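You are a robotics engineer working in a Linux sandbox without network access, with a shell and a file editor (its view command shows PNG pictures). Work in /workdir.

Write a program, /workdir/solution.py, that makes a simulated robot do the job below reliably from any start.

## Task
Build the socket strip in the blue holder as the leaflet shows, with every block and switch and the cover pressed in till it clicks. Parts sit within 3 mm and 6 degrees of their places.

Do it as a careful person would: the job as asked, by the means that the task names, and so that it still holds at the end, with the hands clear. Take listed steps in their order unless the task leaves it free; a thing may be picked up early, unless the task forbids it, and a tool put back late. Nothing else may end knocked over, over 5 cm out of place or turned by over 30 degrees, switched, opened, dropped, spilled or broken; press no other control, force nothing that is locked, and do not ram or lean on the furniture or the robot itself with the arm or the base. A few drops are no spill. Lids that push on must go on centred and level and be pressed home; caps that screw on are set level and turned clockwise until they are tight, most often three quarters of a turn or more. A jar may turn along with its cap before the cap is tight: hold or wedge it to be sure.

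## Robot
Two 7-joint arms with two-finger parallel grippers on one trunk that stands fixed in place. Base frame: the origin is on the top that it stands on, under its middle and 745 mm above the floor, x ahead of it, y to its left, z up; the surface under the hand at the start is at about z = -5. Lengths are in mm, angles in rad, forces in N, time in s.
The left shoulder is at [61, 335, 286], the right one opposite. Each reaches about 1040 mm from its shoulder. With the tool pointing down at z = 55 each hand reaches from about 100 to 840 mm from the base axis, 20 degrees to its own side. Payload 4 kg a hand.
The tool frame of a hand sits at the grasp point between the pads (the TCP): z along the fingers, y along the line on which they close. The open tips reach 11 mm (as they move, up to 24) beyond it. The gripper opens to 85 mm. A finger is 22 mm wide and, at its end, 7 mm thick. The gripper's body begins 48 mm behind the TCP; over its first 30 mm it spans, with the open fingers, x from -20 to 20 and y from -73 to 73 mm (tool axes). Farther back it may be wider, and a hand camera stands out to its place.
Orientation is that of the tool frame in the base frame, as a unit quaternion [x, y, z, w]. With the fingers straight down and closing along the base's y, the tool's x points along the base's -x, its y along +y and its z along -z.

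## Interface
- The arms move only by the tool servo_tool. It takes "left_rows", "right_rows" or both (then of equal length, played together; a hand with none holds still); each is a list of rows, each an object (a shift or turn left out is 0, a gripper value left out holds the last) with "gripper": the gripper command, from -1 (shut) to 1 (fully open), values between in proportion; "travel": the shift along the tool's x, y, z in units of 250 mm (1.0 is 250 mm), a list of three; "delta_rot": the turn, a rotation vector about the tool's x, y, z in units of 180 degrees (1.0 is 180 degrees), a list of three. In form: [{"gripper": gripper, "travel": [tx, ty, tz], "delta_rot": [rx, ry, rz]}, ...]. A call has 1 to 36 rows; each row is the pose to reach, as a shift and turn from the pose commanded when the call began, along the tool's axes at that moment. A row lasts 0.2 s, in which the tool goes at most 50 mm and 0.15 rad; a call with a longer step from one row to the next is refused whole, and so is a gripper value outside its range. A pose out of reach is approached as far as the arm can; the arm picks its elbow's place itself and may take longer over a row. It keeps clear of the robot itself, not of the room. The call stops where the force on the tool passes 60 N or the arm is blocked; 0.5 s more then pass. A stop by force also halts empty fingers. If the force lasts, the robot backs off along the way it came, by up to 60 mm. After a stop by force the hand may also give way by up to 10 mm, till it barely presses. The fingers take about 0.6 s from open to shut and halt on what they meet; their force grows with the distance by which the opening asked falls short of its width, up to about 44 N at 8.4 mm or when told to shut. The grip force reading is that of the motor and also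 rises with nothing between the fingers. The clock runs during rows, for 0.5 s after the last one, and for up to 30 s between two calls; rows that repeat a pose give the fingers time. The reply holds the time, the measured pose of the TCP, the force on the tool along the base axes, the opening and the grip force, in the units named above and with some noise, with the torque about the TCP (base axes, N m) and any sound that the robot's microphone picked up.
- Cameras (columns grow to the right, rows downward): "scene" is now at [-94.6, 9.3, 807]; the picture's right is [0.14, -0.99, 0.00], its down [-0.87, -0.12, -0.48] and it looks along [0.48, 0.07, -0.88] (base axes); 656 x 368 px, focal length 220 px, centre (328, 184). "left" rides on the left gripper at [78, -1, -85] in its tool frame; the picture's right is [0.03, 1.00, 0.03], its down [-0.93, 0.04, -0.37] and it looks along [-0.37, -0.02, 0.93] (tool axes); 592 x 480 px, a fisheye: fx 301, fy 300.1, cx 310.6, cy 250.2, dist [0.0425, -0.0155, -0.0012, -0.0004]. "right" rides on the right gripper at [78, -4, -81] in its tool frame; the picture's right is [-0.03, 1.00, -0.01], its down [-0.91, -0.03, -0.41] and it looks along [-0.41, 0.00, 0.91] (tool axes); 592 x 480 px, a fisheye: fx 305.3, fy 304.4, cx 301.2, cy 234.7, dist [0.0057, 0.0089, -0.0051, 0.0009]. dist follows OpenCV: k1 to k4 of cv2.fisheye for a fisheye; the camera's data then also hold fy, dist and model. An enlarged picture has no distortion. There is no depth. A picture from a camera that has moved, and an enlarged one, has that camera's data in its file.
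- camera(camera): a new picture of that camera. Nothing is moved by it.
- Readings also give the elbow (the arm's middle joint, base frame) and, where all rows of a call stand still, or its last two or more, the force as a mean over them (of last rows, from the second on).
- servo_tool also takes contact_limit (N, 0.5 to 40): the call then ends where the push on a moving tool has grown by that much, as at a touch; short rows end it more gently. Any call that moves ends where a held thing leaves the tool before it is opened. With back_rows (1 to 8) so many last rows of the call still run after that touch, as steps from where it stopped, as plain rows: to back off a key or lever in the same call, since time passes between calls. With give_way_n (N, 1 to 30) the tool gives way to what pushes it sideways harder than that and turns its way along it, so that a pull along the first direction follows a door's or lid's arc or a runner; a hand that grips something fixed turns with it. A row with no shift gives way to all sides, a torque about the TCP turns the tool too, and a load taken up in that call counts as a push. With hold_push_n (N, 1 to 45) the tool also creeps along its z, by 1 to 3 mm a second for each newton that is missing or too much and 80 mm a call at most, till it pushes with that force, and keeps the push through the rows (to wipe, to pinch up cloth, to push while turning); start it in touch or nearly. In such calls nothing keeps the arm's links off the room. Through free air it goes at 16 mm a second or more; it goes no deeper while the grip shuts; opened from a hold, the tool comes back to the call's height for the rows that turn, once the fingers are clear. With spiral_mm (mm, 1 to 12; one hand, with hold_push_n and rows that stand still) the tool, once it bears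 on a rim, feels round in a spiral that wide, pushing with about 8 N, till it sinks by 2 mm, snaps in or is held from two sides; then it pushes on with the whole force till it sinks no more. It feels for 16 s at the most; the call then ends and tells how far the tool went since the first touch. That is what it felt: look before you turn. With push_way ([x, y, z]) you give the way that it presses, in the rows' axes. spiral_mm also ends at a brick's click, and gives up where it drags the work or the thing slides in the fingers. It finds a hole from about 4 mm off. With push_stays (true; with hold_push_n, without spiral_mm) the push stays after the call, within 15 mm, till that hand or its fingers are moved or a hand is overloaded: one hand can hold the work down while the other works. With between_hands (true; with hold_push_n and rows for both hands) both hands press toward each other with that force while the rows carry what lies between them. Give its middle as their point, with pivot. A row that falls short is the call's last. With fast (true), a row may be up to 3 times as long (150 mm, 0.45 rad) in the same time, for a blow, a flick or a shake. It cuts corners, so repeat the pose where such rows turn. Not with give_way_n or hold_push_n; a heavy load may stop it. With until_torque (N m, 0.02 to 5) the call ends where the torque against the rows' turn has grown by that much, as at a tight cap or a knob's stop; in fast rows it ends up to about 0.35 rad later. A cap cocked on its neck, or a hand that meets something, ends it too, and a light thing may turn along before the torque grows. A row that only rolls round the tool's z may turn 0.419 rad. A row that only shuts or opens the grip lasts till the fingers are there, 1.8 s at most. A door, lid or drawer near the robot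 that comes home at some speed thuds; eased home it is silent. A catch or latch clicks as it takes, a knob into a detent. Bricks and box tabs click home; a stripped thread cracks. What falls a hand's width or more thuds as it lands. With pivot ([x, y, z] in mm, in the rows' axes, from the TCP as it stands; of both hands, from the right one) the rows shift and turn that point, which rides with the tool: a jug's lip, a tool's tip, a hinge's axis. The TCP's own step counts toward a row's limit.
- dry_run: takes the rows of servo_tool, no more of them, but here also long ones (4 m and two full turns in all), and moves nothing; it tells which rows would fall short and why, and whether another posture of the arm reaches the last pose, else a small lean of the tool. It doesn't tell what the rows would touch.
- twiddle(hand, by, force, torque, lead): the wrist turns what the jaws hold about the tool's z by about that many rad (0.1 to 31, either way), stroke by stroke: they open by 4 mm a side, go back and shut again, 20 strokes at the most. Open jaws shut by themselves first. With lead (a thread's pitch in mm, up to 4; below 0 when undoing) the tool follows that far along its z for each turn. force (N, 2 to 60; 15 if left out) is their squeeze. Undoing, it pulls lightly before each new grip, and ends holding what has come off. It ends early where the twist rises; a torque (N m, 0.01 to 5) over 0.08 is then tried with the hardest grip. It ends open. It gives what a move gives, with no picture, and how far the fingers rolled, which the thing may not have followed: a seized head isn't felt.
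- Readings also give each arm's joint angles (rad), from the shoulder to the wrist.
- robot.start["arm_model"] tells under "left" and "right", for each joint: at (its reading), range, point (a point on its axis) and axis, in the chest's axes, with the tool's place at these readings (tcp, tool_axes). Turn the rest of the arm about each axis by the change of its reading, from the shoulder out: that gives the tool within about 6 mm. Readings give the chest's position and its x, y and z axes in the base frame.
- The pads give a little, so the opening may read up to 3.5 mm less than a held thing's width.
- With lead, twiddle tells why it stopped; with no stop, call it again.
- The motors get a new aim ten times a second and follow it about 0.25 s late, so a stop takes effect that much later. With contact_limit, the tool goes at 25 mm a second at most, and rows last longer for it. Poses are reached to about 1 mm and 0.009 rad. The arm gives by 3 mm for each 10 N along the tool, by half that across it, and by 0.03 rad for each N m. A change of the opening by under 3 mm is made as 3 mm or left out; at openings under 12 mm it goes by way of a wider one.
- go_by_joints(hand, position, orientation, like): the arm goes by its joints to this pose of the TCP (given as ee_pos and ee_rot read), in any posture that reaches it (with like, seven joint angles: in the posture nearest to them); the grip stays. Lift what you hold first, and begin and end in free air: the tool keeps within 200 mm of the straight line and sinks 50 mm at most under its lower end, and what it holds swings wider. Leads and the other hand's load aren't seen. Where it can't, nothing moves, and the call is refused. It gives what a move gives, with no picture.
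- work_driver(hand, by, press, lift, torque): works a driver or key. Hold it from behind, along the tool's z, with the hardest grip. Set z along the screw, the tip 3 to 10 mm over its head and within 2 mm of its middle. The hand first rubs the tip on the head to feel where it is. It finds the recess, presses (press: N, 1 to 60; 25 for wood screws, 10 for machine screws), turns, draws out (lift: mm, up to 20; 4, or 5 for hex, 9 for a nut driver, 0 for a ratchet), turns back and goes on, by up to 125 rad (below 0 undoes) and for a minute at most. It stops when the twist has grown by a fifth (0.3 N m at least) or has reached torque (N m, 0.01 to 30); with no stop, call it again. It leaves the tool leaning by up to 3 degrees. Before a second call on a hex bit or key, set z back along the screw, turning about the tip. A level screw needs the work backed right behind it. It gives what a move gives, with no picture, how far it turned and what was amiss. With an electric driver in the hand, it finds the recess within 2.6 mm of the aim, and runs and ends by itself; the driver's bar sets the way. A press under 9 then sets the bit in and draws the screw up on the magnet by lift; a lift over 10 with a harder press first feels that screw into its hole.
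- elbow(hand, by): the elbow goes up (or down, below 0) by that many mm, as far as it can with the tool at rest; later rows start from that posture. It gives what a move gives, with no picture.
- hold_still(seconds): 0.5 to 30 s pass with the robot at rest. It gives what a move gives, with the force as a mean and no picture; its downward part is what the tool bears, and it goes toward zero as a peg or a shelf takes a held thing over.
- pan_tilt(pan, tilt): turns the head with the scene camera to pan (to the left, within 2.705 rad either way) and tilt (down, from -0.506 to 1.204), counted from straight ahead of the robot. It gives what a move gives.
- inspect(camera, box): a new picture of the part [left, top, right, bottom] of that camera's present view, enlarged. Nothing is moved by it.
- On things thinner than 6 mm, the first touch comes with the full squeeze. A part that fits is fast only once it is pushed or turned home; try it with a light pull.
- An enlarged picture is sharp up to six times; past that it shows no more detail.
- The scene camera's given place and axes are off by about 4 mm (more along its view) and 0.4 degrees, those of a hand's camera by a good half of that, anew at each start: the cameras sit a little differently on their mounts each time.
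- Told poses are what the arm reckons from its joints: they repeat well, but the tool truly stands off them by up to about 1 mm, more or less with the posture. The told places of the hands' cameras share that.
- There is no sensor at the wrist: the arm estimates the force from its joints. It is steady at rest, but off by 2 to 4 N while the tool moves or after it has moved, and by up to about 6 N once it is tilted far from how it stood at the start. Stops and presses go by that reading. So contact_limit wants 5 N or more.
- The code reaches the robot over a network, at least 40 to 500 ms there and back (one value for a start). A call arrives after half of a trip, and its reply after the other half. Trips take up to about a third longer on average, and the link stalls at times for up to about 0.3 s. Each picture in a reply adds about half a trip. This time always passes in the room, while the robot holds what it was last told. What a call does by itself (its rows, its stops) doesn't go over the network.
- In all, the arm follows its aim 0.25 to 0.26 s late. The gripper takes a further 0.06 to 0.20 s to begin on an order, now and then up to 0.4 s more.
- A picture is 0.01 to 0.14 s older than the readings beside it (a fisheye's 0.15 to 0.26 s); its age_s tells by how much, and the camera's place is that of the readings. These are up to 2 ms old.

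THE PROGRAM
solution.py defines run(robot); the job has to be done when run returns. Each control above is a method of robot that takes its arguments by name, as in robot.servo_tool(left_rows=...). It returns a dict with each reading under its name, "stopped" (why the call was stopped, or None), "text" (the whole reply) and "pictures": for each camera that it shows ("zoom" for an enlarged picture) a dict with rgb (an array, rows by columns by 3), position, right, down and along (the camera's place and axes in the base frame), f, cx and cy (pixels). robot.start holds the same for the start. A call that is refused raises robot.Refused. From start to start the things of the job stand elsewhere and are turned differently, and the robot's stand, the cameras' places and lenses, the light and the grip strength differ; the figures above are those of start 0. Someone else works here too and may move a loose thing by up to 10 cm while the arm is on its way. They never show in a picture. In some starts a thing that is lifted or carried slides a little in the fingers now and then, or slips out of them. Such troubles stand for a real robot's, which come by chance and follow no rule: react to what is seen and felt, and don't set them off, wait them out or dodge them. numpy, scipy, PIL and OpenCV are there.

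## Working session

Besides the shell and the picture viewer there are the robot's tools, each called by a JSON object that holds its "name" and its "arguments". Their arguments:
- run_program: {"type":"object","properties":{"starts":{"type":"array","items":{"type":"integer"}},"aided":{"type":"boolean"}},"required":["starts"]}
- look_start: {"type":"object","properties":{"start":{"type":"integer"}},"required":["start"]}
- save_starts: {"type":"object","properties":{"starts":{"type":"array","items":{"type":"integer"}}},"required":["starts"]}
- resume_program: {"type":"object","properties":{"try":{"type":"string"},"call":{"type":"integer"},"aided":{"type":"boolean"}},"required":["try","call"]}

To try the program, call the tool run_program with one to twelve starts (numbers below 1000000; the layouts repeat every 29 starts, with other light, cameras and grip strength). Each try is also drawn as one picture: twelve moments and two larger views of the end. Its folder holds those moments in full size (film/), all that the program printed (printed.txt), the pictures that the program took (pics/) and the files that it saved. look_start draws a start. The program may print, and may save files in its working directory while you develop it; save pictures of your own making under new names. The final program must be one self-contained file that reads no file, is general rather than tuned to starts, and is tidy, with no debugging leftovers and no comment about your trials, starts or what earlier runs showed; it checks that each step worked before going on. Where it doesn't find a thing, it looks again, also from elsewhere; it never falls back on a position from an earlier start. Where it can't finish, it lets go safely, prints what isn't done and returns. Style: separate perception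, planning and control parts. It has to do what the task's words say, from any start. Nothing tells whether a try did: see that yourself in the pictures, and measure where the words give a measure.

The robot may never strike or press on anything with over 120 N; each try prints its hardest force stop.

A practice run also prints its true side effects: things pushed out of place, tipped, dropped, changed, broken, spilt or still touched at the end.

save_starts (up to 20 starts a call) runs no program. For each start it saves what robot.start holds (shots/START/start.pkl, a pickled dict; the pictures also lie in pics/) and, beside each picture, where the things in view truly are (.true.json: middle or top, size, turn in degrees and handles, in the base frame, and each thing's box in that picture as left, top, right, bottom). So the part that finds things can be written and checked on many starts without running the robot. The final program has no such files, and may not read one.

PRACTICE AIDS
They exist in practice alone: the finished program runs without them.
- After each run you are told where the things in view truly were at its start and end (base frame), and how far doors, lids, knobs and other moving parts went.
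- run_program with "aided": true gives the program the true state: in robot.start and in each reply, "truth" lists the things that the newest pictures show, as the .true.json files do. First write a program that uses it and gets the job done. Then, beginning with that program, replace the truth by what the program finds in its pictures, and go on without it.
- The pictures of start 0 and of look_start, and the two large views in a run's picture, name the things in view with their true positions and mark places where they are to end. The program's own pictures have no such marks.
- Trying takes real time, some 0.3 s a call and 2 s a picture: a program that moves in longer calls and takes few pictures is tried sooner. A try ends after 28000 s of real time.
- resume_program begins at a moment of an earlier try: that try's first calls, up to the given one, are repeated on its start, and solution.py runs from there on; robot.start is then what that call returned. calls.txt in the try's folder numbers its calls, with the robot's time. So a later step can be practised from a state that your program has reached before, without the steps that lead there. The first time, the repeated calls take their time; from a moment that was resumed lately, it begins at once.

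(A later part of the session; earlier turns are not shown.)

```bash
cd /workdir && cat src/20_kit.py src/30_vision.py
```

```text
# ======================================================================
# Models: the kit (nominal sizes in mm; its true scale is measured)
# ======================================================================

SWITCH_COLOURS = ("red", "yellow", "green", "blue")
POCKETS = ("mains", "fuse", "breaker", "lamp") + ("switch", "outlet") * 4 + ("charger",)
FOOTPRINTS = {"mains": (22, 30), "fuse": (12, 28), "breaker": (18, 18), "lamp": (12, 12),
              "switch": (15, 24), "outlet": (38, 32), "charger": (20, 24)}
BODY_PAINTS = {"mains": "black", "fuse": "brown", "breaker": "grey", "lamp": "orange",
               "switch": "black", "outlet": "cream", "charger": "purple"}
KEY_PAINTS = {**BODY_PAINTS, "breaker": "red", "outlet": "white"}
KNOBS = {"breaker": (5, 5, 3), "lamp": (4, 4, 1.6), "switch": (5.7, 10, 3)}
BLOCK_TOP, CHAMFER, POCKET_WALL = 17.0, 1.1, 4.6
RAIL_HALF, COVER_HALF, RACK_HALF = (130, 1, 10), (182.8, 29.1, 16.5), (144.8, 34.1, 6.1)
DECK_HALF, HOLDER_HALF = (179.7, 26.05), (204.7, 40.8)
SLOT_Y, RACK_SLOT_Y, RACK_RAIL_Z = 22.2, 17.1, 7.5

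# Heights in the base's frame, whose origin is the middle of its deck.
RIM_Z, FLOOR_Z, LIP_Z, HOLDER_Z, TABLE_Z = 1.41, -10.4, -10.4, -9.06, -18.3

LEAFLET_HALF_WIDTH, LEAFLET_HEIGHT, LEAFLET_LEAN = 213.5, 302.0, np.radians(30)
LEAFLET_SWITCH_SPOTS = [(45, y, 0) for y in (-95, -118, -141.5, -165)]

# Hue (degrees) with its tolerance, range of saturation, range of brightness against the table's.
PAINTS = {"red": (357, 13, 0.3, 1, 0.5, 9), "yellow": (54, 10, 0.35, 1, 0.6, 9),
          "green": (137, 18, 0.3, 1, 0.4, 9), "blue": (222, 18, 0.3, 1, 0.4, 9),
          "purple": (265, 13, 0.25, 1, 0.4, 9), "orange": (20, 13, 0.33, 1, 0.9, 9),
          "brown": (11, 17, 0.18, 1, 0.25, 1.2), "wood": (32, 13, 0.3, 1, 0.5, 9),
          "cream": (52, 30, 0.09, 0.4, 0.6, 9), "black": (0, 180, 0, 0.25, 0, 0.65),
          "grey": (0, 180, 0, 0.13, 0.55, 1.8), "white": (0, 180, 0, 0.24, 1.2, 9)}


class Shape:
    """What a thing looks like (edges, marks, dabs of paint) and the room it takes (solids, body first).

    A dab is a point, the normal of its face and the name of a paint."""

    def __init__(self, solids, edges, dabs=(), marks=(), scale=1.0):
        self.nominal = solids, edges, dabs, marks
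        self.solids = [box.scaled(scale) for box in solids]
        self.body, self.half = self.solids[0], self.solids[0].half
        self.marks = Edges.join([Edges(), *marks]).placed(Pose(), scale)
        self.edges = Edges.join([*edges, *marks]).placed(Pose(), scale)
        self.dabs = np.array([[*np.multiply(point, scale), *normal, list(PAINTS).index(paint)]
                              for point, normal, paint in dabs]).reshape(-1, 7)

    def at_scale(self, scale):
        return Shape(*self.nominal, scale)

    def spots(self):
        """The places to look at: the middle of a block, and several along a long thing."""
        return np.outer((-1, -0.45, 0.45, 1) if self.half[0] > 40 else [0], EX * self.half[0])

    def in_sight(self, view, pose, points):
        seen, eye = view.shows(pose(points)), pose.local(view.camera.p)
        for box in self.solids:
            seen &= ~box.grown(-np.minimum(CHAMFER, box.half / 2)).hides(eye, points)
        return seen

    def edges_in(self, view, pose, edges=None):
        edges = self.edges if edges is None else edges
        return edges[edges.facing(pose.local(view.camera.p)) & self.in_sight(view, pose, edges.points)]

    def dabs_in(self, view, pose):
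        points, normals = self.dabs[:, :3], self.dabs[:, 3:6]
        facing = (unit(pose.local(view.camera.p) - points) * normals).sum(1) > 0.25
        return self.dabs[facing & self.in_sight(view, pose, points)]


def pocket_middles():
    pitches = np.array([FOOTPRINTS[kind][0] + POCKET_WALL for kind in POCKETS])
    return np.cumsum(pitches) - pitches / 2 - pitches.sum() / 2


def pocket_outlines(z, margin):
    return [Edges.rectangle((x, 0, z), np.array(FOOTPRINTS[kind]) / 2 + margin, 3, bright=1)
            for x, kind in zip(pocket_middles(), POCKETS)]


def upright_edges(half, step):
    return [Edges.line(np.multiply(half, (x, y, -1)), np.multiply(half, (x, y, 1)), step, (EX * x, EY * y))
            for x, y in product((1, -1), repeat=2)]


def block_marks(kind, half):
    """The details that tell a block's top from its foot."""
    top = EZ * BLOCK_TOP
    marks = {
        "mains": [Edges.circle(top + EY * y, radius, bright) for y in (4.4, -4.4)
                  for radius, bright in ((5.3, 1), (1.4, -1))],
        "fuse": [Edges.rectangle(top, (0.75, 8), 1.5, bright=1)],
        "breaker": [Edges.circle(top + EZ * 2.6, 4.9, raised=True)],
        "lamp": [Edges.circle(top + EZ * 1.3, 3.7, raised=True)],
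        "switch": [Edges.rim(4, half[:2], 3, (0, 0))],
        "outlet": [Edges.circle(top + EY * y, 2.6, bright=1) for y in (9.9, -9.9)],
        "charger": [Edges.rectangle(top + EX * x, (1.6, 4.5), 1.5, bright=1) for x in (4.2, -4.2)],
    }[kind]
    contact = Edges.rectangle((0, 0, 0), (3, 5.5), 1.5)
    return marks + [contact.placed(Pose((0, side * half[1], -3.5), turn(-EX * side * QUARTER)))
                    for side in (1, -1) if kind != "lamp"]


def block_dabs(kind, colour, half):
    dabs = []
    for axis, side in product(range(3), (1, -1)):
        normal = np.eye(3)[axis] * side
        for a, b in product((-0.55, 0.55), repeat=2):
            point = np.insert([a, b], axis, side) * half
            paint = "white" if kind == "outlet" and normal[2] > 0 else BODY_PAINTS[kind]
            dabs.append((point, normal, colour if colour and point[2] > 4 else paint))
        if kind == "breaker":
            dabs += [(EZ * (BLOCK_TOP + 1.7) + normal * (3, 3, 1), normal, "red")] * 3
    return dabs


def block_shape(kind, colour):
    half = np.array([*np.divide(FOOTPRINTS[kind], 2), BLOCK_TOP])
    edges = upright_edges(half - EZ * CHAMFER, 2)
    for end in (1, -1):
        edges += [Edges.rim(end * (BLOCK_TOP - CHAMFER), half[:2], 2, (0, end * QUARTER / 2)),
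                  Edges.rim(end * BLOCK_TOP, half[:2] - CHAMFER, 2, (end * QUARTER / 2, end * QUARTER))]
    solids = [Box(Pose(), half)] + ([Box(Pose(EZ * BLOCK_TOP), KNOBS[kind])] if kind in KNOBS else [])
    return Shape(solids, edges, block_dabs(kind, colour, half), block_marks(kind, half))


def base_shape():
    edges = pocket_outlines(0.3, 0.35) + pocket_outlines(RIM_Z, 1.45)
    edges += [Edges.rectangle(EZ * 0, DECK_HALF, 4, bright=-1), Edges.rectangle(EZ * HOLDER_Z, HOLDER_HALF, 2)]
    edges += [Edges.rectangle((0, y, -0.9), (130.7, 1.35), 6, bright=1) for y in (SLOT_Y, -SLOT_Y)]
    dabs = [(point, EZ, "blue") for point in Edges.rectangle(EZ * HOLDER_Z, (198, 36.5), 25).points]
    solids = [Box(Pose(EZ * (TABLE_Z + top) / 2), (*half, (top - TABLE_Z) / 2))
              for half, top in ((DECK_HALF, 0), (HOLDER_HALF, HOLDER_Z))]
    return Shape(solids, edges, dabs)


def assembly_shape(members):
    """Several shapes, each with its pose, as one."""
    return Shape([box.placed(pose) for shape, pose in members for box in shape.solids],
                 [shape.edges.placed(pose) for shape, pose in members])


def cover_shape():
    *half, top = COVER_HALF
    edges = [Edges.rectangle(EZ * top, half, 3, bright=-1), Edges.rim(-top, half, 6, (0, -QUARTER))]
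    dabs = [((x, y, top), EZ, "white") for x, y in product(pocket_middles(), (23, -23))]
    dabs += [((x, 0, top), EZ, "black") for x in pocket_middles()]
    return Shape([Box(Pose(), COVER_HALF)], edges, dabs, pocket_outlines(top, 0.7))


def rail_shape():
    *half, top = RAIL_HALF
    ends = [Edges.line((x, -0.7, top), (x, 0.7, top), 0.2) for x in (half[0], -half[0])]
    edges = [Edges.rim(top, half, 4, (0, QUARTER)), *upright_edges(RAIL_HALF, 2), *ends]
    return Shape([Box(Pose(), RAIL_HALF)], edges)


def rack_shape():
    *half, top = RACK_HALF
    dabs = [((x, y, top), EZ, "wood") for x, y in product(np.linspace(-138, 138, 12), (28, -28))]
    edges = [Edges.rectangle(EZ * top, half, 4), Edges.rim(-top, half, 4, (0, -QUARTER))]
    return Shape([Box(Pose(), RACK_HALF)], edges, dabs)


def leaflet_shape():
    """Origin in the middle of its foot, x up the sheet, z out of its face."""
    w, h = LEAFLET_HALF_WIDTH, LEAFLET_HEIGHT
    edges = [Edges.rectangle((h / 2, 0, 0), (h / 2, w), 6)]
    edges += [Edges.line((x, -w + 9, 0), (x, w - 9, 0), 12) for x in (7, 95, 183.5, 272)]
    edges += [Edges.line((95, y, 0), (272, y, 0), 8) for y in (-204.5, -102, 0, 102, 204.5)]
    edges += [Edges.line((7, y, 0), (95, y, 0), 8) for y in (-204.5, -51, 102, 204.5)]
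    prop = Box.between((0, -w, 0), (h * 0.85, w, 60)).placed(Pose().turned(-2 * LEAFLET_LEAN * EY, EX * h))
    dabs = [(point, EZ, "grey") for point in grid((15, 80, 170), np.linspace(-195, 195, 8), [0]).reshape(-1, 3)]
    return Shape([Box.between((0, -w, -40), (h, w, 0)), prop], edges, dabs)


# ======================================================================
# Perception: pictures and edge fitting
# ======================================================================

DIRECTIONS = 8
CLOSE_REACHES = (5, 3.5, 2.5, 1.5, 1, 0.6)


class Lens:
    """A camera (x right, y down, z along) with the optics of a picture."""

    def __init__(self, picture, camera):
        self.camera = camera
        self.f = np.array([picture["f"], picture.get("fy", picture["f"])], float)
        self.centre = np.array([picture["cx"], picture["cy"]], float) - 0.5
        self.dist = picture.get("dist") if picture.get("model") == "fisheye" else None
        self.size = np.array(np.shape(picture["rgb"])[1::-1])

    @staticmethod
    def told_pose(picture):
        u, _, vt = np.linalg.svd(np.array([picture[k] for k in ("right", "down", "along")]).T)
        return Pose(picture["position"], u @ vt)

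    def project(self, points):
        local = self.camera.local(points)
        if self.dist is None:
            return local[..., :2] / np.maximum(local[..., 2:], 1.0) * self.f + self.centre
        radius = np.linalg.norm(local[..., :2], axis=-1, keepdims=True) + 1e-9
        angle = np.arctan2(radius, local[..., 2:])
        bent = angle * (1 + sum(k * np.minimum(angle, 1.3) ** (2 * i + 2) for i, k in enumerate(self.dist)))
        return local[..., :2] / radius * bent * self.f + self.centre

    def within(self, pixels, border):
        return ((pixels >= border) & (pixels <= self.size - 1 - border)).all(-1)

    def density(self, point):
        """Pixels to a millimetre at this point."""
        return self.f[0] / max(self.camera.local(point)[2], 1.0)


class View(Lens):
    """An undistorted picture from a hand's camera, with the depths at which known boxes block it."""

    def __init__(self, picture, side, tool, mount):
        super().__init__(picture, tool @ mount)
        self.side, self.tool = side, tool
        self.rgb = np.asarray(picture["rgb"], np.float32)
        self.depths = np.full(self.size[::-1] // 2 + 1, np.inf, np.float32)
        self.softened = {}

    def block(self, boxes):
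        for box in boxes:
            corners = box.corners()
            if self.camera.local(corners)[:, 2].max() < 1:
                continue
            cells = np.clip(self.project(corners) / 2, 0, self.size // 2).astype(int)
            (left, top), (right, bottom) = cells.min(0), cells.max(0) + 1
            rays = (grid(range(left, right), range(top, bottom), [0.5])[:, :, 0] * 2 - [*self.centre, 0]) / [*self.f, 1]
            patch = self.depths[top:bottom, left:right]
            np.minimum(patch, box.entry(self.camera.p, rays @ self.camera.R.T).T, out=patch)
        return self

    def behind(self, boxes):
        """A copy of the view that is also blocked by these boxes."""
        view = copy(self)
        view.depths = self.depths.copy()
        return view.block(boxes)

    def shows(self, points, border=2):
        pixels, depths = self.project(points), (points - self.camera.p) @ self.camera.R[:, 2]
        u, v = np.moveaxis(np.clip(pixels / 2 + 0.5, 0, self.size // 2).astype(int), -1, 0)
        return self.within(pixels, border) & (depths < self.depths[v, u])

    def colours(self, points):
        return sample(self.rgb, self.project(points))

    @cached_property
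    def tones(self):
        """Hue, saturation and brightness, with the table's grey nearby taken as neutral and as brightness 1."""
        rgb = cv2.GaussianBlur(self.rgb, (0, 0), 0.7) + 1
        few = rgb[::4, ::4]
        lit, grey = few.max(-1) > 0.3 * np.percentile(few, 90), np.ones(3)
        for tolerance in (0.25, 0.12, 0.1):
            tint = 1 - (few / grey).min(-1) / (few / grey).max(-1)
            neutral = lit & (tint <= max(tolerance, np.percentile(tint[lit], 10)))
            grey = np.median(few[neutral], 0)
        level, light = (few / grey).mean(-1), 1.0
        for tolerance in (0.45, 0.25):
            weight = 1.0 * (neutral & (np.abs(np.log(level / light)) < tolerance))
            light = (cv2.GaussianBlur(level * weight, (0, 0), 12) + 0.02) / (cv2.GaussianBlur(weight, (0, 0), 12) + 0.02)
        balanced = rgb / grey / cv2.resize(light, self.size)[..., None]
        return cv2.split(cv2.cvtColor(balanced.astype(np.float32), cv2.COLOR_RGB2HSV))

    @cached_property
    def bare(self):
        """A stack of one map that is 255 where the bare table shows."""
        _, saturation, brightness = self.tones
        fine, coarse = (cv2.GaussianBlur(brightness, (0, 0), sigma) for sigma in (1, 3))
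        plain = (cv2.GaussianBlur(saturation, (0, 0), 1) < 0.15) & (fine > 0.5) & (fine < 1.35)
        plain &= np.abs(fine - coarse) < 0.05
        return cv2.morphologyEx(plain * np.uint8(255), cv2.MORPH_OPEN, disc(3))[None]

    def expanse(self):
        """Like bare, but only its largest patch, which leaves out the blank faces of large things."""
        unblocked = cv2.resize(np.isinf(self.depths).astype(np.uint8), self.size)
        labels = cv2.connectedComponents(self.bare[0] * unblocked)[1]
        return (labels == np.bincount(labels.ravel(), minlength=2)[1:].argmax() + 1)[None] * np.uint8(255)

    @cached_property
    def paints(self):
        """For each paint a map of how much each pixel looks like it, from 0 to 255."""
        hue, saturation, brightness = self.tones
        maps = []
        for middle, tolerance, dull, vivid, dark, light in PAINTS.values():
            excess = [(np.abs((hue - middle + 180) % 360 - 180) - tolerance) / 10,
                      (dull - saturation) / (0.6 * dull + 0.01), (saturation - vivid) / 0.12,
                      (dark - brightness) / 0.3, (brightness - light) / 0.3]
            maps.append(np.prod([np.clip(1 - e, 0, 1) for e in excess], 0))
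        return (255 * np.array(maps)).astype(np.uint8)

    @cached_property
    def slopes(self):
        """For each direction a map of how clearly an edge faces that way, from 0 to 255."""
        smooth = cv2.GaussianBlur(np.log(self.rgb + 40), (0, 0), 1.0)
        dx, dy = (cv2.Sobel(smooth, -1, *order, scale=0.125) for order in ((1, 0), (0, 1)))
        xx, xy, yy = (dx * dx).sum(-1), (dx * dy).sum(-1), (dy * dy).sum(-1)
        maps = []
        for angle in np.arange(DIRECTIONS) * np.pi / DIRECTIONS:
            across = xx * np.cos(angle) ** 2 + xy * np.sin(2 * angle) + yy * np.sin(angle) ** 2
            maps.append((across / (xx + yy + 0.01 ** 2)) ** 4)
        return (255 * np.array(maps)).astype(np.uint8)

    def evidence(self, slack):
        """Paint and edge maps in one stack, softened so that they forgive a miss by slack pixels."""
        slack = max(1, int(round(slack)))
        if slack not in self.softened:
            maps = [*self.paints, *(cv2.dilate(slope, disc((slack + 1) // 2)) for slope in self.slopes)]
            self.softened = {slack: np.array([cv2.GaussianBlur(m, (0, 0), 0.5 * slack) for m in maps])}
        return self.softened[slack]

    def read(self, maps, channels, points):
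        u, v = np.moveaxis(np.clip(self.project(points) + 0.5, 0, self.size - 1).astype(int), -1, 0)
        return maps[np.asarray(channels, int), v, u] / 255

    def trace(self, edges, pose):
        """Pixels and unit normals of a model's edges; the normals point to the brighter side."""
        pixels = self.project(pose(edges.points))
        along = unit(self.project(pose(edges.points + 0.5 * edges.tangents)) - pixels)
        normals = along[:, ::-1] * [1, -1]
        side = ((self.project(pose(edges.points + 0.5 * edges.bright)) - pixels) * normals).sum(1)
        return pixels, normals * np.where(side < 0, -1, 1)[:, None]


def disc(radius):
    return cv2.getStructuringElement(cv2.MORPH_ELLIPSE, (2 * radius + 1,) * 2)


def sample(image, pixels):
    grid = np.asarray(pixels, np.float32).reshape(len(pixels), -1, 2)
    values = cv2.remap(image, grid, None, cv2.INTER_LINEAR, borderMode=cv2.BORDER_REPLICATE)
    return values.reshape(np.shape(pixels)[:-1] + image.shape[2:])


def match_edges(view, edges, pose, reach):
    """For each model point the sharp edge that crosses its normal within reach (mm):
    its pixel, the normal and a weight from 0 (none found) to 1."""
    pixels, normals = view.trace(edges, pose)
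    span = max(2.0, reach * view.density(pose(edges.points.mean(0))))
    steps = np.arange(-int(span) - 5, int(span) + 6)
    line = pixels[:, None] + steps[None, :, None] * normals[:, None]
    sideways = (normals[:, ::-1] * [1, -1])[:, None]
    profile = sum(sample(view.rgb, line + k * sideways) for k in (-2, -1, 0, 1, 2)) / 5
    profile = np.log(profile + 40)
    slope = profile[:, 2:] - profile[:, :-2]
    sharp = slope[:, 3:-3] - (slope[:, :-6] + slope[:, 6:]) / 2
    slope = slope[:, 3:-3]
    strength = np.maximum((sharp * unit(slope)).sum(-1), 0)
    strength = np.minimum(strength, np.linalg.norm(slope, axis=-1))
    strength[edges.bright.any(1)[:, None] & (slope.sum(-1) < 0)] = 0
    before, here, after = strength[:, :-2], strength[:, 1:-1], strength[:, 2:]
    steps = steps[5:-5]
    clear = here ** 2 / (here ** 2 + 0.06 ** 2) * ((here >= before) & (here > after))
    rows = np.arange(len(pixels))
    best = (clear * here ** 0.25 * np.exp(-0.7 * (steps / span) ** 2)).argmax(1)
    a, b, c = before[rows, best], here[rows, best], after[rows, best]
    offset = steps[best] + np.clip((a - c) / (2 * (a - 2 * b + c) - 1e-9), -0.5, 0.5)
    return pixels + offset[:, None] * normals, normals, clear[rows, best]


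def fit_edges(views, model, place, spread, reaches):
    """Robust fit of a model to the edges in several views.

    model(i, x) gives the visible edges for view i with their pose, place(i, x, points) puts model
    points into the world. The parameters x have zero mean and this spread. Returns x and the share
    of the model's points that lie on an edge."""
    spread = np.maximum(np.array(spread, float), 1e-6)
    x, share = np.zeros(len(spread)), 0.0
    for reach in reaches:
        matches = []
        for i, view in enumerate(views):
            edges, pose = model(i, x)
            if len(edges):
                moved = Edges(edges.rows.copy())
                moved.points[:] = pose.local(place(i, x, edges.points))
                density = view.density(pose(edges.points.mean(0)))
                matches.append((i, edges.points, max(0.7, 0.25 * reach * density),
                                *match_edges(view, moved, pose, reach)))
        if not matches:
            return x, 0.0

        def misses(at):
            return np.concatenate([((views[i].project(place(i, at, points)) - found) * normals).sum(1) / slack
                                   for i, points, slack, found, normals, _ in matches])

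        clear = np.concatenate([match[-1] for match in matches])
        miss = misses(x)
        slopes = np.stack([(misses(x + 0.01 * step) - miss) / 0.01 for step in np.diag(spread)], 1)
        change = np.zeros(len(x))
        for loosen in (4, 2, 1, 1, 1):
            weight = clear / (1 + ((miss + slopes @ change) / loosen) ** 2) ** 2
            weighted = slopes.T * weight
            change = -np.linalg.solve(weighted @ slopes + np.eye(len(x)), weighted @ miss + x / spread)
        x = x + change * spread
        share = float(np.mean(clear * (np.abs(misses(x)) < 1.5)))
    return x, share


def fit_pose(views, shape, pose, spread, reaches):
    """Refines the pose of a shape; the spread is along and about the shape's own axes."""
    def model(i, x):
        return shape.edges_in(views[i], pose.nudged(x)), pose.nudged(x)

    x, share = fit_edges(views, model, lambda i, x, points: pose.nudged(x)(points), spread, reaches)
    return pose.nudged(x), share


def as_seen(frame, error, points):
    """Where points seem to be to a camera on a frame that truly stands off by an error."""
    return frame(frame.nudged(error).local(points))


def camera_error(view, opening):
    """How far a hand's camera truly stands from where it is told to be, from its view of the fingers."""
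    edges = pad_edges(opening)
    edges = edges[view.within(view.project(view.tool(edges.points)), 20)]
    return fit_edges([view], lambda i, x: (edges, view.tool),
                     lambda i, x, points: as_seen(view.camera, x, view.tool(points)),
                     [2.5] * 3 + [0.0045] * 3, (7, 5, 3.5, 2.5, 1.5, 0.8, 0.5))
```

```bash
cd /workdir && cat src/35_search.py src/38_clutter.py src/40_bench.py
```

```text
# ======================================================================
# Perception: finding things
# ======================================================================

TABLE_LOW, TABLE_HIGH = np.array([-40, -620]), np.array([680, 780])
NOMINAL_TABLE_Z = -5.0
LEAST_LIKENESS = 0.42


def table_places(step, z, low=TABLE_LOW, high=TABLE_HIGH):
    return grid(np.arange(low[0], high[0], step), np.arange(low[1], high[1], step), [z])[:, :, 0]


def yaws(step, span=360, rest=Pose()):
    """A pose turned about the vertical in steps of some degrees."""
    return [rest.turned(EZ * angle) for angle in np.radians(np.arange(-span / 2, span / 2, step))]


def sharpest(views, point, count):
    showing = [view for view in views if view.shows(point[None], 15 * view.density(point))[0]]
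    return sorted(showing, key=lambda view: -view.density(point))[:count]


def paint_cover(views, paint, places):
    """For each place the share of a paint (given by its number) in the views that show the place."""
    seen = np.array([view.shows(places) for view in views])
    shares = np.array([view.read(view.paints, paint, places) for view in views])
    return ((shares * seen).sum(0) / (seen.sum(0) + 0.5)).astype(np.float32)


def paint_peaks(views, shape, z, count):
    """The few poses at the height z in which the paints on top of a long, flat thing fit best."""
    step, margin = 4.0, 60
    places = table_places(step, z)
    covers = {paint: np.pad(cv2.GaussianBlur(paint_cover(views, paint, places + EZ * shape.dabs[0, 2]), (0, 0), 0.6),
                            margin) for paint in set(shape.dabs[:, 6])}
    (rows, columns), peaks = places.shape[:2], []
    for rest in yaws(2):
        corners = np.round(rest(shape.dabs[:, :3])[:, :2] / step).astype(int) + margin
        score = sum(covers[paint][i:i + rows, j:j + columns] for (i, j), paint in zip(corners, shape.dabs[:, 6]))
        for _ in range(count):
            i, j = np.unravel_index(score.argmax(), score.shape)
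            peaks.append((score[i, j], rest.moved(places[i, j])))
            score[max(i - 4, 0):i + 5, max(j - 4, 0):j + 5] = 0
    chosen = []
    for _, pose in sorted(peaks, key=lambda peak: -peak[0]):
        if len(chosen) < count and all(np.greater(pose.gap(other), (16, 0.2)).any() for other in chosen):
            chosen.append(pose)
    return chosen


class Template:
    """Some edges and the dabs of a shape in each of several rests (poses over the origin)."""

    def __init__(self, shape, rests):
        edges = shape.edges[::len(shape.edges) // 120 + 1]
        self.count = len(rests)
        self.edges = Edges.join(edges.placed(rest) for rest in rests)
        self.dabs = np.concatenate([np.hstack([rest(shape.dabs[:, :3]), shape.dabs[:, 3:6] @ rest.R.T, shape.dabs[:, 6:]])
                                    for rest in rests])

    def scores(self, views, places, slack):
        """How well each rest fits the views at each of some places that lie close together."""
        middle, sums, counts = places.mean(0), np.zeros((2, self.count, len(places))), np.zeros((2, self.count, 1))
        for view in views:
            eye, maps = view.camera.p - middle, view.evidence(slack * view.f[0] / view.camera.p[2])
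            angles = np.round(heading(view.trace(self.edges, Pose(middle))[1].T) * DIRECTIONS / np.pi) % DIRECTIONS
            cues = [(self.edges.points, self.edges.facing(eye), len(PAINTS) + angles),
                    (self.dabs[:, :3], self.dabs[:, 3:6] @ unit(eye) > 0.25, self.dabs[:, 6])]
            for k, (points, facing, channels) in enumerate(cues):
                shown = facing & view.shows(points + middle, 15)
                owners = np.repeat(np.eye(self.count), len(shown) // self.count, 1)[:, shown]
                sums[k] += owners @ view.read(maps, channels[shown], points[shown] + places[:, None]).T
                counts[k] += owners.sum(1, keepdims=True)
        return (sums / (counts + [[[40]], [[2]]])).mean(0)


def rough_poses(views, shape, rests, places, slack):
    """For each patch of the places the best placement of a shape, the best first."""
    template, found = Template(shape, rests), []
    while len(places):
        close = np.abs(places - places[0] - 30 * EX).max(1) < 36
        patch, places = places[close], places[~close]
        scores = template.scores(sharpest(views, patch.mean(0), 4), patch, slack)
        rest, place = np.unravel_index(scores.argmax(), scores.shape)
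        found.append((scores.max(), rests[rest].moved(patch[place])))
    return [pose for _, pose in sorted(found, key=lambda entry: -entry[0])]


def fit_level(views, shape, pose, reaches, rise=0.0):
    """Refines the pose of a thing that rests on a level top."""
    shift, swivel = 2 * reaches[0], 2 * reaches[0] / np.linalg.norm(shape.half)

    def posed(x):
        return pose.turned(EZ * x[3]).moved(x[:3])

    x, share = fit_edges(views, lambda i, x: (shape.edges_in(views[i], posed(x)), posed(x)),
                         lambda i, x, points: posed(x)(points), (shift, shift, rise, swivel), reaches)
    return posed(x), share


def outline_match(views, shape, pose):
    """From 0 to 1, how many of the edges that a shape should show in a pose are there."""
    seen = [(view, shape.edges_in(view, pose)) for view in views]
    hits = [match_edges(view, edges, pose, 0.6)[2] for view, edges in seen if len(edges)]
    return np.concatenate([np.zeros(len(shape.edges) // 20), *hits]).mean()


def likeness(views, shape, pose):
    """From 0 to 1, how well both the outline and the colours in the views agree with a pose."""
    seen = [(view, shape.dabs_in(view, pose)) for view in views]
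    colours = [view.read(view.paints, dabs[:, 6], pose(dabs[:, :3])) for view, dabs in seen]
    return outline_match(views, shape, pose) * (0.2 + 0.8 * np.concatenate([[0.5], *colours]).mean())


def best_fit(views, shape, poses, reaches):
    """The likeness and pose of the best among some rough poses, after each is refined."""
    fits = [(-1.0, None)]
    for pose in poses:
        chosen = sharpest(views, pose.p, 5)
        pose = fit_level(chosen, shape, pose, reaches)[0]
        fits.append((likeness(chosen, shape, pose), pose))
    return max(fits, key=lambda fit: fit[0])


def find_flat(views, shape, z, count=6):
    """Likeness and pose of a long, flat thing whose origin is at the height z."""
    return best_fit(views, shape, paint_peaks(views, shape, z, count), (8, 6, 4, 3, 2, 1.5))


def rough_base(views):
    """Likeness, pose and scale of the base in its blue holder."""
    return max(((*find_flat(views, base_shape().at_scale(scale), NOMINAL_TABLE_Z - TABLE_Z * scale, 2), scale)
                for scale in (0.9, 0.94, 0.98, 1.02, 1.06, 1.1)), key=lambda fit: fit[0])


def find_leaflet(views, base, table_z):
    """Likeness and pose of the leaflet that stands behind the base."""
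    shape, rests = leaflet_shape(), yaws(3, 72, Pose().turned(EY * (LEAFLET_LEAN - QUARTER)))
    places = table_places(9, table_z, base.p + (120, -400, 0), base.p + (450, 400, 0)).reshape(-1, 3)
    return best_fit(views, shape, rough_poses(views, shape, rests, places, 6)[:6], (12, 8, 5, 3, 2))


def block_rests(shape):
    """Every way in which a block can rest on the table at the origin, in steps of 15 degrees."""
    faces = [(Pose(), 180), (Pose().turned(EY * QUARTER), 360), (Pose().turned(EX * QUARTER), 360)]
    if shape.half[0] == shape.half[1]:
        faces.pop()
    return [rest for face, span in faces for rest in yaws(15, span, face.raised(np.abs(face.R[2]) @ shape.half))]


def bare_cover(views, places):
    """For each place on the table 1 where a view shows it bare, 0 where none does, a half where none shows it."""
    seen = np.array([view.shows(places) for view in views])
    bare = np.array([view.read(view.bare, 0, places) for view in views])
    return np.where(seen.any(0), (bare * seen).max(0), 0.5)


def standing_free(views, shape, pose):
    """The share of the table close round a block that is bare."""
    up = np.abs(pose.R[2]) > 0.7
    ring = shape.body.grown(np.where(up, -99, 7)).placed(pose).surface(5)
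    ring = ring[shape.body.placed(pose).distance(ring) > 6]
    return bare_cover(views, ring - EZ * shape.half[up]).mean()


def island_map(views, places):
    """Which of the places (4 mm apart) have something small on them, with bare table round it."""
    bare = bare_cover(views, places).astype(np.float32)
    rings = [disc(radius) - np.pad(disc(radius - 1), 1) for radius in (6, 7, 9)]
    free = np.max([cv2.filter2D(bare, -1, ring / ring.sum()) for ring in rings], 0)
    covered = np.max([(1 - view.read(view.bare, 0, places)) * view.shows(places) for view in views], 0)
    return (free > 0.6) & (cv2.blur(covered, (7, 7)) > 0.5)


def block_sightings(views, shape, paint, places, islands):
    """Likeness and pose for each of the places that may show a certain block."""
    cover = paint_cover(views, list(PAINTS).index(paint), places + EZ * 1.5 * shape.half.min())
    likely = places[islands & (cv2.dilate(cover, disc(5)) > 0.15)]
    fits = [best_fit(views, shape, [pose], (4, 3, 2, 1.5))
            for pose in rough_poses(views, shape, block_rests(shape), likely, 3)
            if standing_free(views, shape, pose) > 0.55]
    return [(score * standing_free(views, shape, pose), pose) for score, pose in fits]


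def mark_evidence(views, shape, pose, marks):
    """Above 0 if those of the marks that should be seen in this pose are there, below 0 if they are missing."""
    seen = [(view, shape.edges_in(view, pose, marks)) for view in views]
    hits = np.concatenate([[]] + [match_edges(view, edges, pose, 0.5)[2] for view, edges in seen if len(edges)])
    return (hits - 0.3).sum() / (len(hits) + 10)


def sort_out_faces(views, shape, pose, trust):
    """The pose of a block after trying every way of laying it in the place where it was seen."""
    level, fits = pose.R[:, np.abs(pose.R[2]).argmin()], []
    foot = pose.p - EZ * (np.abs(pose.R[2]) @ shape.half)
    for tip, span in ((EX * 0, 180), (EX * np.pi, 180), (EY * QUARTER, 360), (EX * QUARTER, 360)):
        face = Pose(foot).turned(tip).turned(EZ * heading(level))
        for rest in yaws(90, span, face.raised(np.abs(face.R[2]) @ shape.half)):
            fit = fit_level(views, shape, rest, CLOSE_REACHES)[0]
            fit = min(fit, fit @ Pose(R=turn(EZ * np.pi)), key=lambda twin: twin.gap(pose)[1])
            score = likeness(views, shape, fit)
            merit = score + 0.5 * mark_evidence(views, shape, fit, shape.marks) + trust * (fit.gap(pose)[1] < 0.5)
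            fits.append((merit, score, fit))
    log('faces', sorted([(round(float(m), 2), round(float(s), 2), round(np.degrees(f.gap(pose)[1]))) for m, s, f in fits])[::-1][:3])  #dbg
    return max(fits, key=lambda fit: fit[0])[2]


def fit_hold(views, shape, hold):
    """The tool's pose in the frame of a held part, which may have slid between the pads, or None."""
    across, fits = np.abs(hold.R[:, 1]), []
    keep('hold', views, (shape, hold))  #dbg
    for slack, angle, bonus in ((0.3, 0, 0.07), (3, 0, 0.03), (3, 0.3, 0), (3, -0.3, 0)):
        spread = [*np.maximum(slack * (1 - across), 0.2), *(0.001 + across * slack / np.linalg.norm(shape.half))]
        start = views[0].tool @ Pose().turned(EY * angle, FINGERTIPS) @ hold.inverse()
        pose = fit_pose(views, shape, start, spread, CLOSE_REACHES[-2 if slack < 1 else 0:])[0]
        fits.append((outline_match(views, shape, pose) + bonus, pose.inverse() @ views[0].tool))
    log('hold', [(round(float(s), 2), (h.inverse().p - hold.inverse().p).round(1).tolist(), round(np.degrees(rotvec_of(h.R.T @ hold.R)[1]), 1)) for s, h in fits[:2]])  #dbg
    score, hold = max(fits, key=lambda fit: fit[0])
    return hold if score > LEAST_LIKENESS else None


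class Clutter:
    """The room taken by things that are not part of the kit. Till it is mapped, that is all the low air."""

    STEP, LOW, TALL = 6.0, 150.0, 275.0

    def __init__(self):
        self.gaps = self.origin = self.spots = None

    def distance(self, points):
        if self.gaps is None:
            return points[:, 2] - self.TALL
        return map_coordinates(self.gaps, (points - self.origin).T / self.STEP, order=1, cval=999.0)

    def map(self, views, known, table_z):
        """Takes as clutter what stands where the views should show either the table or a known box.

        Wide areas without table are tall things if they are pale, and else the room beyond its edge."""
        places = table_places(self.STEP, table_z, TABLE_LOW - 120, TABLE_HIGH + 60)
        heights = np.arange(0, self.TALL + 100, self.STEP)
        cells = places[:, :, None] + heights[:, None] * EZ
        solid = np.broadcast_to(heights < self.TALL, cells.shape[:3]).copy()
        for view in views:
            solid[solid] = ~view.block(known).shows(cells[solid]) | (view.read(view.bare, 0, cells[solid]) == 0)
            view.block(box.grown(7) for box in known)
        table = np.any([view.read(view.expanse(), 0, places) * view.shows(places) for view in views], 0)
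        table |= np.any([box.distance(places) < 30 for box in known], 0)
        wide = cv2.morphologyEx(np.uint8(~table), cv2.MORPH_OPEN, disc(9))
        pale = cv2.blur(sum(paint_cover(views, list(PAINTS).index(paint), places) for paint in ("grey", "white")), (9, 9))
        tall = cv2.dilate(cv2.erode(wide * (pale > 0.4), disc(4)), disc(10))[..., None] > 0
        low = solid & (heights < self.LOW) & (tall | (cv2.dilate(wide, disc(3))[..., None] == 0))
        low[low] = np.sum([view.shows(cells[low]) for view in views], 0) > 1
        lumps = label(low, np.ones((3, 3, 3)))[0]
        standing = lumps[:, :, 0][cv2.erode(np.uint8(low[:, :, 0] & (places[..., 0] > 0)), disc(1)) > 0]
        taken = (solid & tall) | np.isin(lumps, standing)
        taken[0, 0, 0] = True
        self.spots = places[::3, ::3][cv2.dilate(wide, disc(12))[::3, ::3] == 0]
        self.gaps, self.origin = (distance_transform_edt(~taken) - 0.5) * self.STEP, cells[0, 0, 0]


# ======================================================================
# Perception: what is where on the bench
# ======================================================================

BUILD_ORDER = ("rail", "mains", "fuse", "breaker", "lamp", "outlet", "switch", "charger", "cover")


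class Thing:
    """Something on the bench; its pose is None while it is not known where it is.

    A part of the strip also has a seat, its pose in the base's frame, which it first enters and then is pressed into."""

    def __init__(self, kind, shape, colour=None):
        self.kind, self.shape, self.colour = kind, shape, colour
        self.pose = self.seat = None
        self.examined = self.entered = self.seated = False

    def __str__(self):
        return f"{self.colour} {self.kind}" if self.colour else self.kind

    def solids(self):
        return [box.placed(self.pose) for box in self.shape.solids] if self.pose else []

    def hides_its_top(self):
        """Whether this is a lying block of which it is not yet known which end is the top."""
        return not self.examined and self.pose.R[2, 2] < 0.7

    def overlaps(self, other, pose):
        """Whether another thing in that pose would take the same room as this one."""
        points = other.shape.body.grown(-4).placed(pose).surface(8)
        return any(box.distance(points).min() < 0 for box in self.solids())


class Bench:
    """The table with the kit and whatever else stands on it."""

    def __init__(self):
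        self.scale, self.table_z, self.clutter = 1.0, NOMINAL_TABLE_Z, Clutter()
        self.base, self.rack = Thing("base", base_shape()), Thing("rack", rack_shape())
        self.leaflet, self.cover = Thing("leaflet", leaflet_shape()), Thing("cover", cover_shape())
        self.rails = [Thing("rail", rail_shape()) for _ in range(2)]
        self.blocks = [Thing(kind, block_shape(kind, None)) for kind in POCKETS if kind != "switch"]
        self.blocks += [Thing("switch", block_shape("switch", colour), colour) for colour in SWITCH_COLOURS]
        self.parts = [*self.rails, *self.blocks, self.cover]
        self.kit = [self.base, self.rack, *self.parts]
        self.order, self.in_doubt = [], True

    def solids(self, but=()):
        return [box for thing in (self.leaflet, *self.kit) if thing not in but for box in thing.solids()]

    def assembly(self):
        """The shape of the base with what has been built into it."""
        return assembly_shape([(self.base.shape, Pose())] + [(part.shape, part.seat) for part in self.parts if part.seated])

    def rescale(self, scale):
        self.scale = scale
        for thing in self.kit:
            thing.shape = thing.shape.at_scale(scale)

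    def assign_seats(self, colours):
        """Gives each part its seat and its turn, with the switches in this order."""
        free, colours = list(self.parts), iter(colours)
        seats = [("rail", (0, y, FLOOR_Z + RAIL_HALF[2])) for y in (-SLOT_Y, SLOT_Y)]
        seats += [(kind, (x, 0, FLOOR_Z + BLOCK_TOP)) for kind, x in zip(POCKETS, pocket_middles())]
        seats += [("cover", (0, 0, LIP_Z + COVER_HALF[2]))]
        for kind, place in sorted(seats, key=lambda seat: BUILD_ORDER.index(seat[0])):
            name = f"{next(colours)} switch" if kind == "switch" else kind
            part = free.pop([str(part) for part in free].index(name))
            part.seat = Pose(np.multiply(place, self.scale))
            self.order.append(part)

    def take_stock(self, views):
        """Finds everything in the views of a survey; tells whether the fixtures are known."""
        first = self.base.pose is None
        if len(views) < 4 or first and not self.find_fixtures(views):
            return False
        for view in views:
            view.block(self.leaflet.solids())
        self.find_parts(views)
        if first:
            self.adjust(views, [thing for thing in self.kit if thing.pose], (4, 3, 2, 1.5, 1))
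        self.find_rails(views)
        columns = [box for side in SIDES for box in Chain(side).column]
        self.clutter.map(views, [*self.solids(), *MAST, *columns], self.table_z)
        self.in_doubt = False
        return True

    def find_fixtures(self, views):
        """Finds the base, the rack and the leaflet, and with them the kit's scale; tells whether it did."""
        score, base, scale = rough_base(views)
        self.rescale(scale)
        fits = [(score, base), find_flat(views, self.rack.shape, self.table_z + self.rack.shape.half[2]),
                find_leaflet(views, base, self.table_z)]
        if min(score for score, _ in fits) > LEAST_LIKENESS:
            self.base.pose, self.rack.pose, self.leaflet.pose = (pose for _, pose in fits)
            self.adjust(views, [self.base, self.rack], (8, 6, 4, 3, 2, 1.5))
        return self.base.pose is not None

    def adjust(self, views, things, reaches):
        """Fits the things, the kit's scale, the table's height and the tilt of each camera all together."""
        pairs = [(view, k) for view in views for k, thing in enumerate(things)
                 if len(thing.shape.edges_in(view, thing.pose)) > 20]
        spread = [8, 0.03] + [0.005, 0.005, 0.001] * 2
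        spread += [value for thing in things for value in (8, 8, 0.5, 8 / thing.shape.half.max())]

        def error(view, x):
            return np.r_[0, 0, 0, x[2:5] if view.side == "left" else x[5:8]]

        def posed(k, x):
            own, pose = x[8:].reshape(-1, 4)[k], things[k].pose
            return pose.turned(EZ * own[3]).moved(own[:3]).raised(x[0] + x[1] * (pose.p[2] - self.table_z))

        def model(i, x):
            view, k = pairs[i]
            return things[k].shape.edges_in(view, posed(k, x)), posed(k, x)

        def place(i, x, points):
            view, k = pairs[i]
            return as_seen(view.tool, error(view, x), posed(k, x)(points * (1 + x[1])))

        x, _ = fit_edges([view for view, _ in pairs], model, place, spread, reaches)
        for view in views:
            view.camera = view.tool.nudged(error(view, x)) @ view.tool.inverse() @ view.camera
        for k, thing in enumerate(things):
            thing.pose = posed(k, x)
        self.table_z += x[0]
        self.rescale(self.scale * (1 + x[1]))

    def find_parts(self, views):
        """Checks that the loose parts are where they were, and searches for the others."""
        for part in (*self.blocks, self.cover):
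            if part.pose and not part.entered:
                score, pose = best_fit(views, part.shape, [part.pose], (4, 3, 2, 1.5))
                part.pose = pose if score > LEAST_LIKENESS + 0.1 and pose.gap(part.pose)[0] < 5 else None
        places = table_places(4, self.table_z)
        islands, sightings = island_map(views, places), []
        lost = [part for part in self.blocks if not part.pose]
        for part in {str(part): part for part in lost}.values():
            fits = block_sightings(views, part.shape, part.colour or KEY_PAINTS[part.kind], places, islands)
            sightings += [(*fit, twin) for fit in fits for twin in lost if str(twin) == str(part)]
        if not self.cover.pose:
            sightings.append((*find_flat(views, self.cover.shape, self.table_z + self.cover.shape.half[2]), self.cover))
        for score, pose, part in sorted(sightings, key=lambda sighting: -sighting[0]):
            if score > LEAST_LIKENESS and not part.pose and not any(other.overlaps(part, pose) for other in self.kit):
                part.pose, part.examined = pose, False

    def find_rails(self, views):
        for rail, y in zip(self.rails, (RACK_SLOT_Y, -RACK_SLOT_Y)):
            if not rail.pose:
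                slot = self.rack.pose @ Pose(np.array([0, y, RACK_RAIL_Z]) * self.scale)
                score, pose = best_fit(views, rail.shape, [slot], (1,))
                log('rail',score,pose.p-slot.p)  #dbg
                rail.pose = slot if score > LEAST_LIKENESS else None

    def confirm(self, part, views):
        """Refines the pose of a part from close views; tells whether it is still there."""
        views, pose = [view.behind(self.solids(but=[part])) for view in views], part.pose
        keep('confirm', views, (str(part), pose, self.scale, part.entered, self.rack.pose))  #dbg
        if part in self.blocks:
            pose = sort_out_faces(views, part.shape, pose, 0.2 if part.examined else 0.0)
            top = part.shape.marks[part.shape.marks.points[:, 2] > 3]
            part.examined |= mark_evidence(views, part.shape, pose, top) > 0.2
        else:
            pose = fit_level(views, part.shape, pose, CLOSE_REACHES[2 * (part in self.rails):])[0]
        score = outline_match(views, part.shape, pose)
        log('confirm', part, len(views), score, pose.p - part.pose.p, np.degrees(pose.gap(part.pose)[1]), part.examined, 'at', pose.p)  #dbg
        part.pose = pose if score > LEAST_LIKENESS else None
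        return bool(part.pose)

    def confirm_base(self, views, blockers):
        """Refines the pose of the base from close views; tells whether they show it."""
        views, shape = [view.behind(blockers) for view in views], self.assembly()
        keep('base', views, (shape, self.base.pose))  #dbg
        pose, share = fit_pose(views, shape, self.base.pose, (2, 2, 0.0 if self.base.examined else 0.5, 0, 0, 0.003), CLOSE_REACHES[1:])
        log('base', len(views), share, pose.p - self.base.pose.p, np.degrees(heading(pose.R[:, 0])), 'at', pose.p)  #dbg
        if share > 0.25:
            self.base.pose = pose
        return share > 0.25


def read_leaflet(view, leaflet):
    """The order of the switches' colours in the leaflet's view from above, or None if it is unclear."""
    channels = np.array([list(PAINTS).index(colour) for colour in SWITCH_COLOURS])
    shifts, patch = grid((-4, 0, 4), range(-12, 13), [0]).reshape(-1, 3), grid((-2, 0, 2), (-1, 1), [0]).reshape(-1, 3)
    points = leaflet(shifts[:, None, None] + np.array(LEAFLET_SWITCH_SPOTS)[:, None] + patch)
    shares = np.array([view.read(view.paints, channel, points).mean(-1) for channel in channels])
    scores = {order: shares[order, :, range(4)].mean(0).max() for order in permutations(range(4))}
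    best, second = sorted(scores, key=scores.get, reverse=True)[:2]
    log('leaflet',best,scores[best],scores[second])  #dbg
    return [SWITCH_COLOURS[k] for k in best] if scores[best] > max(0.5, scores[second] + 0.15) else None
```

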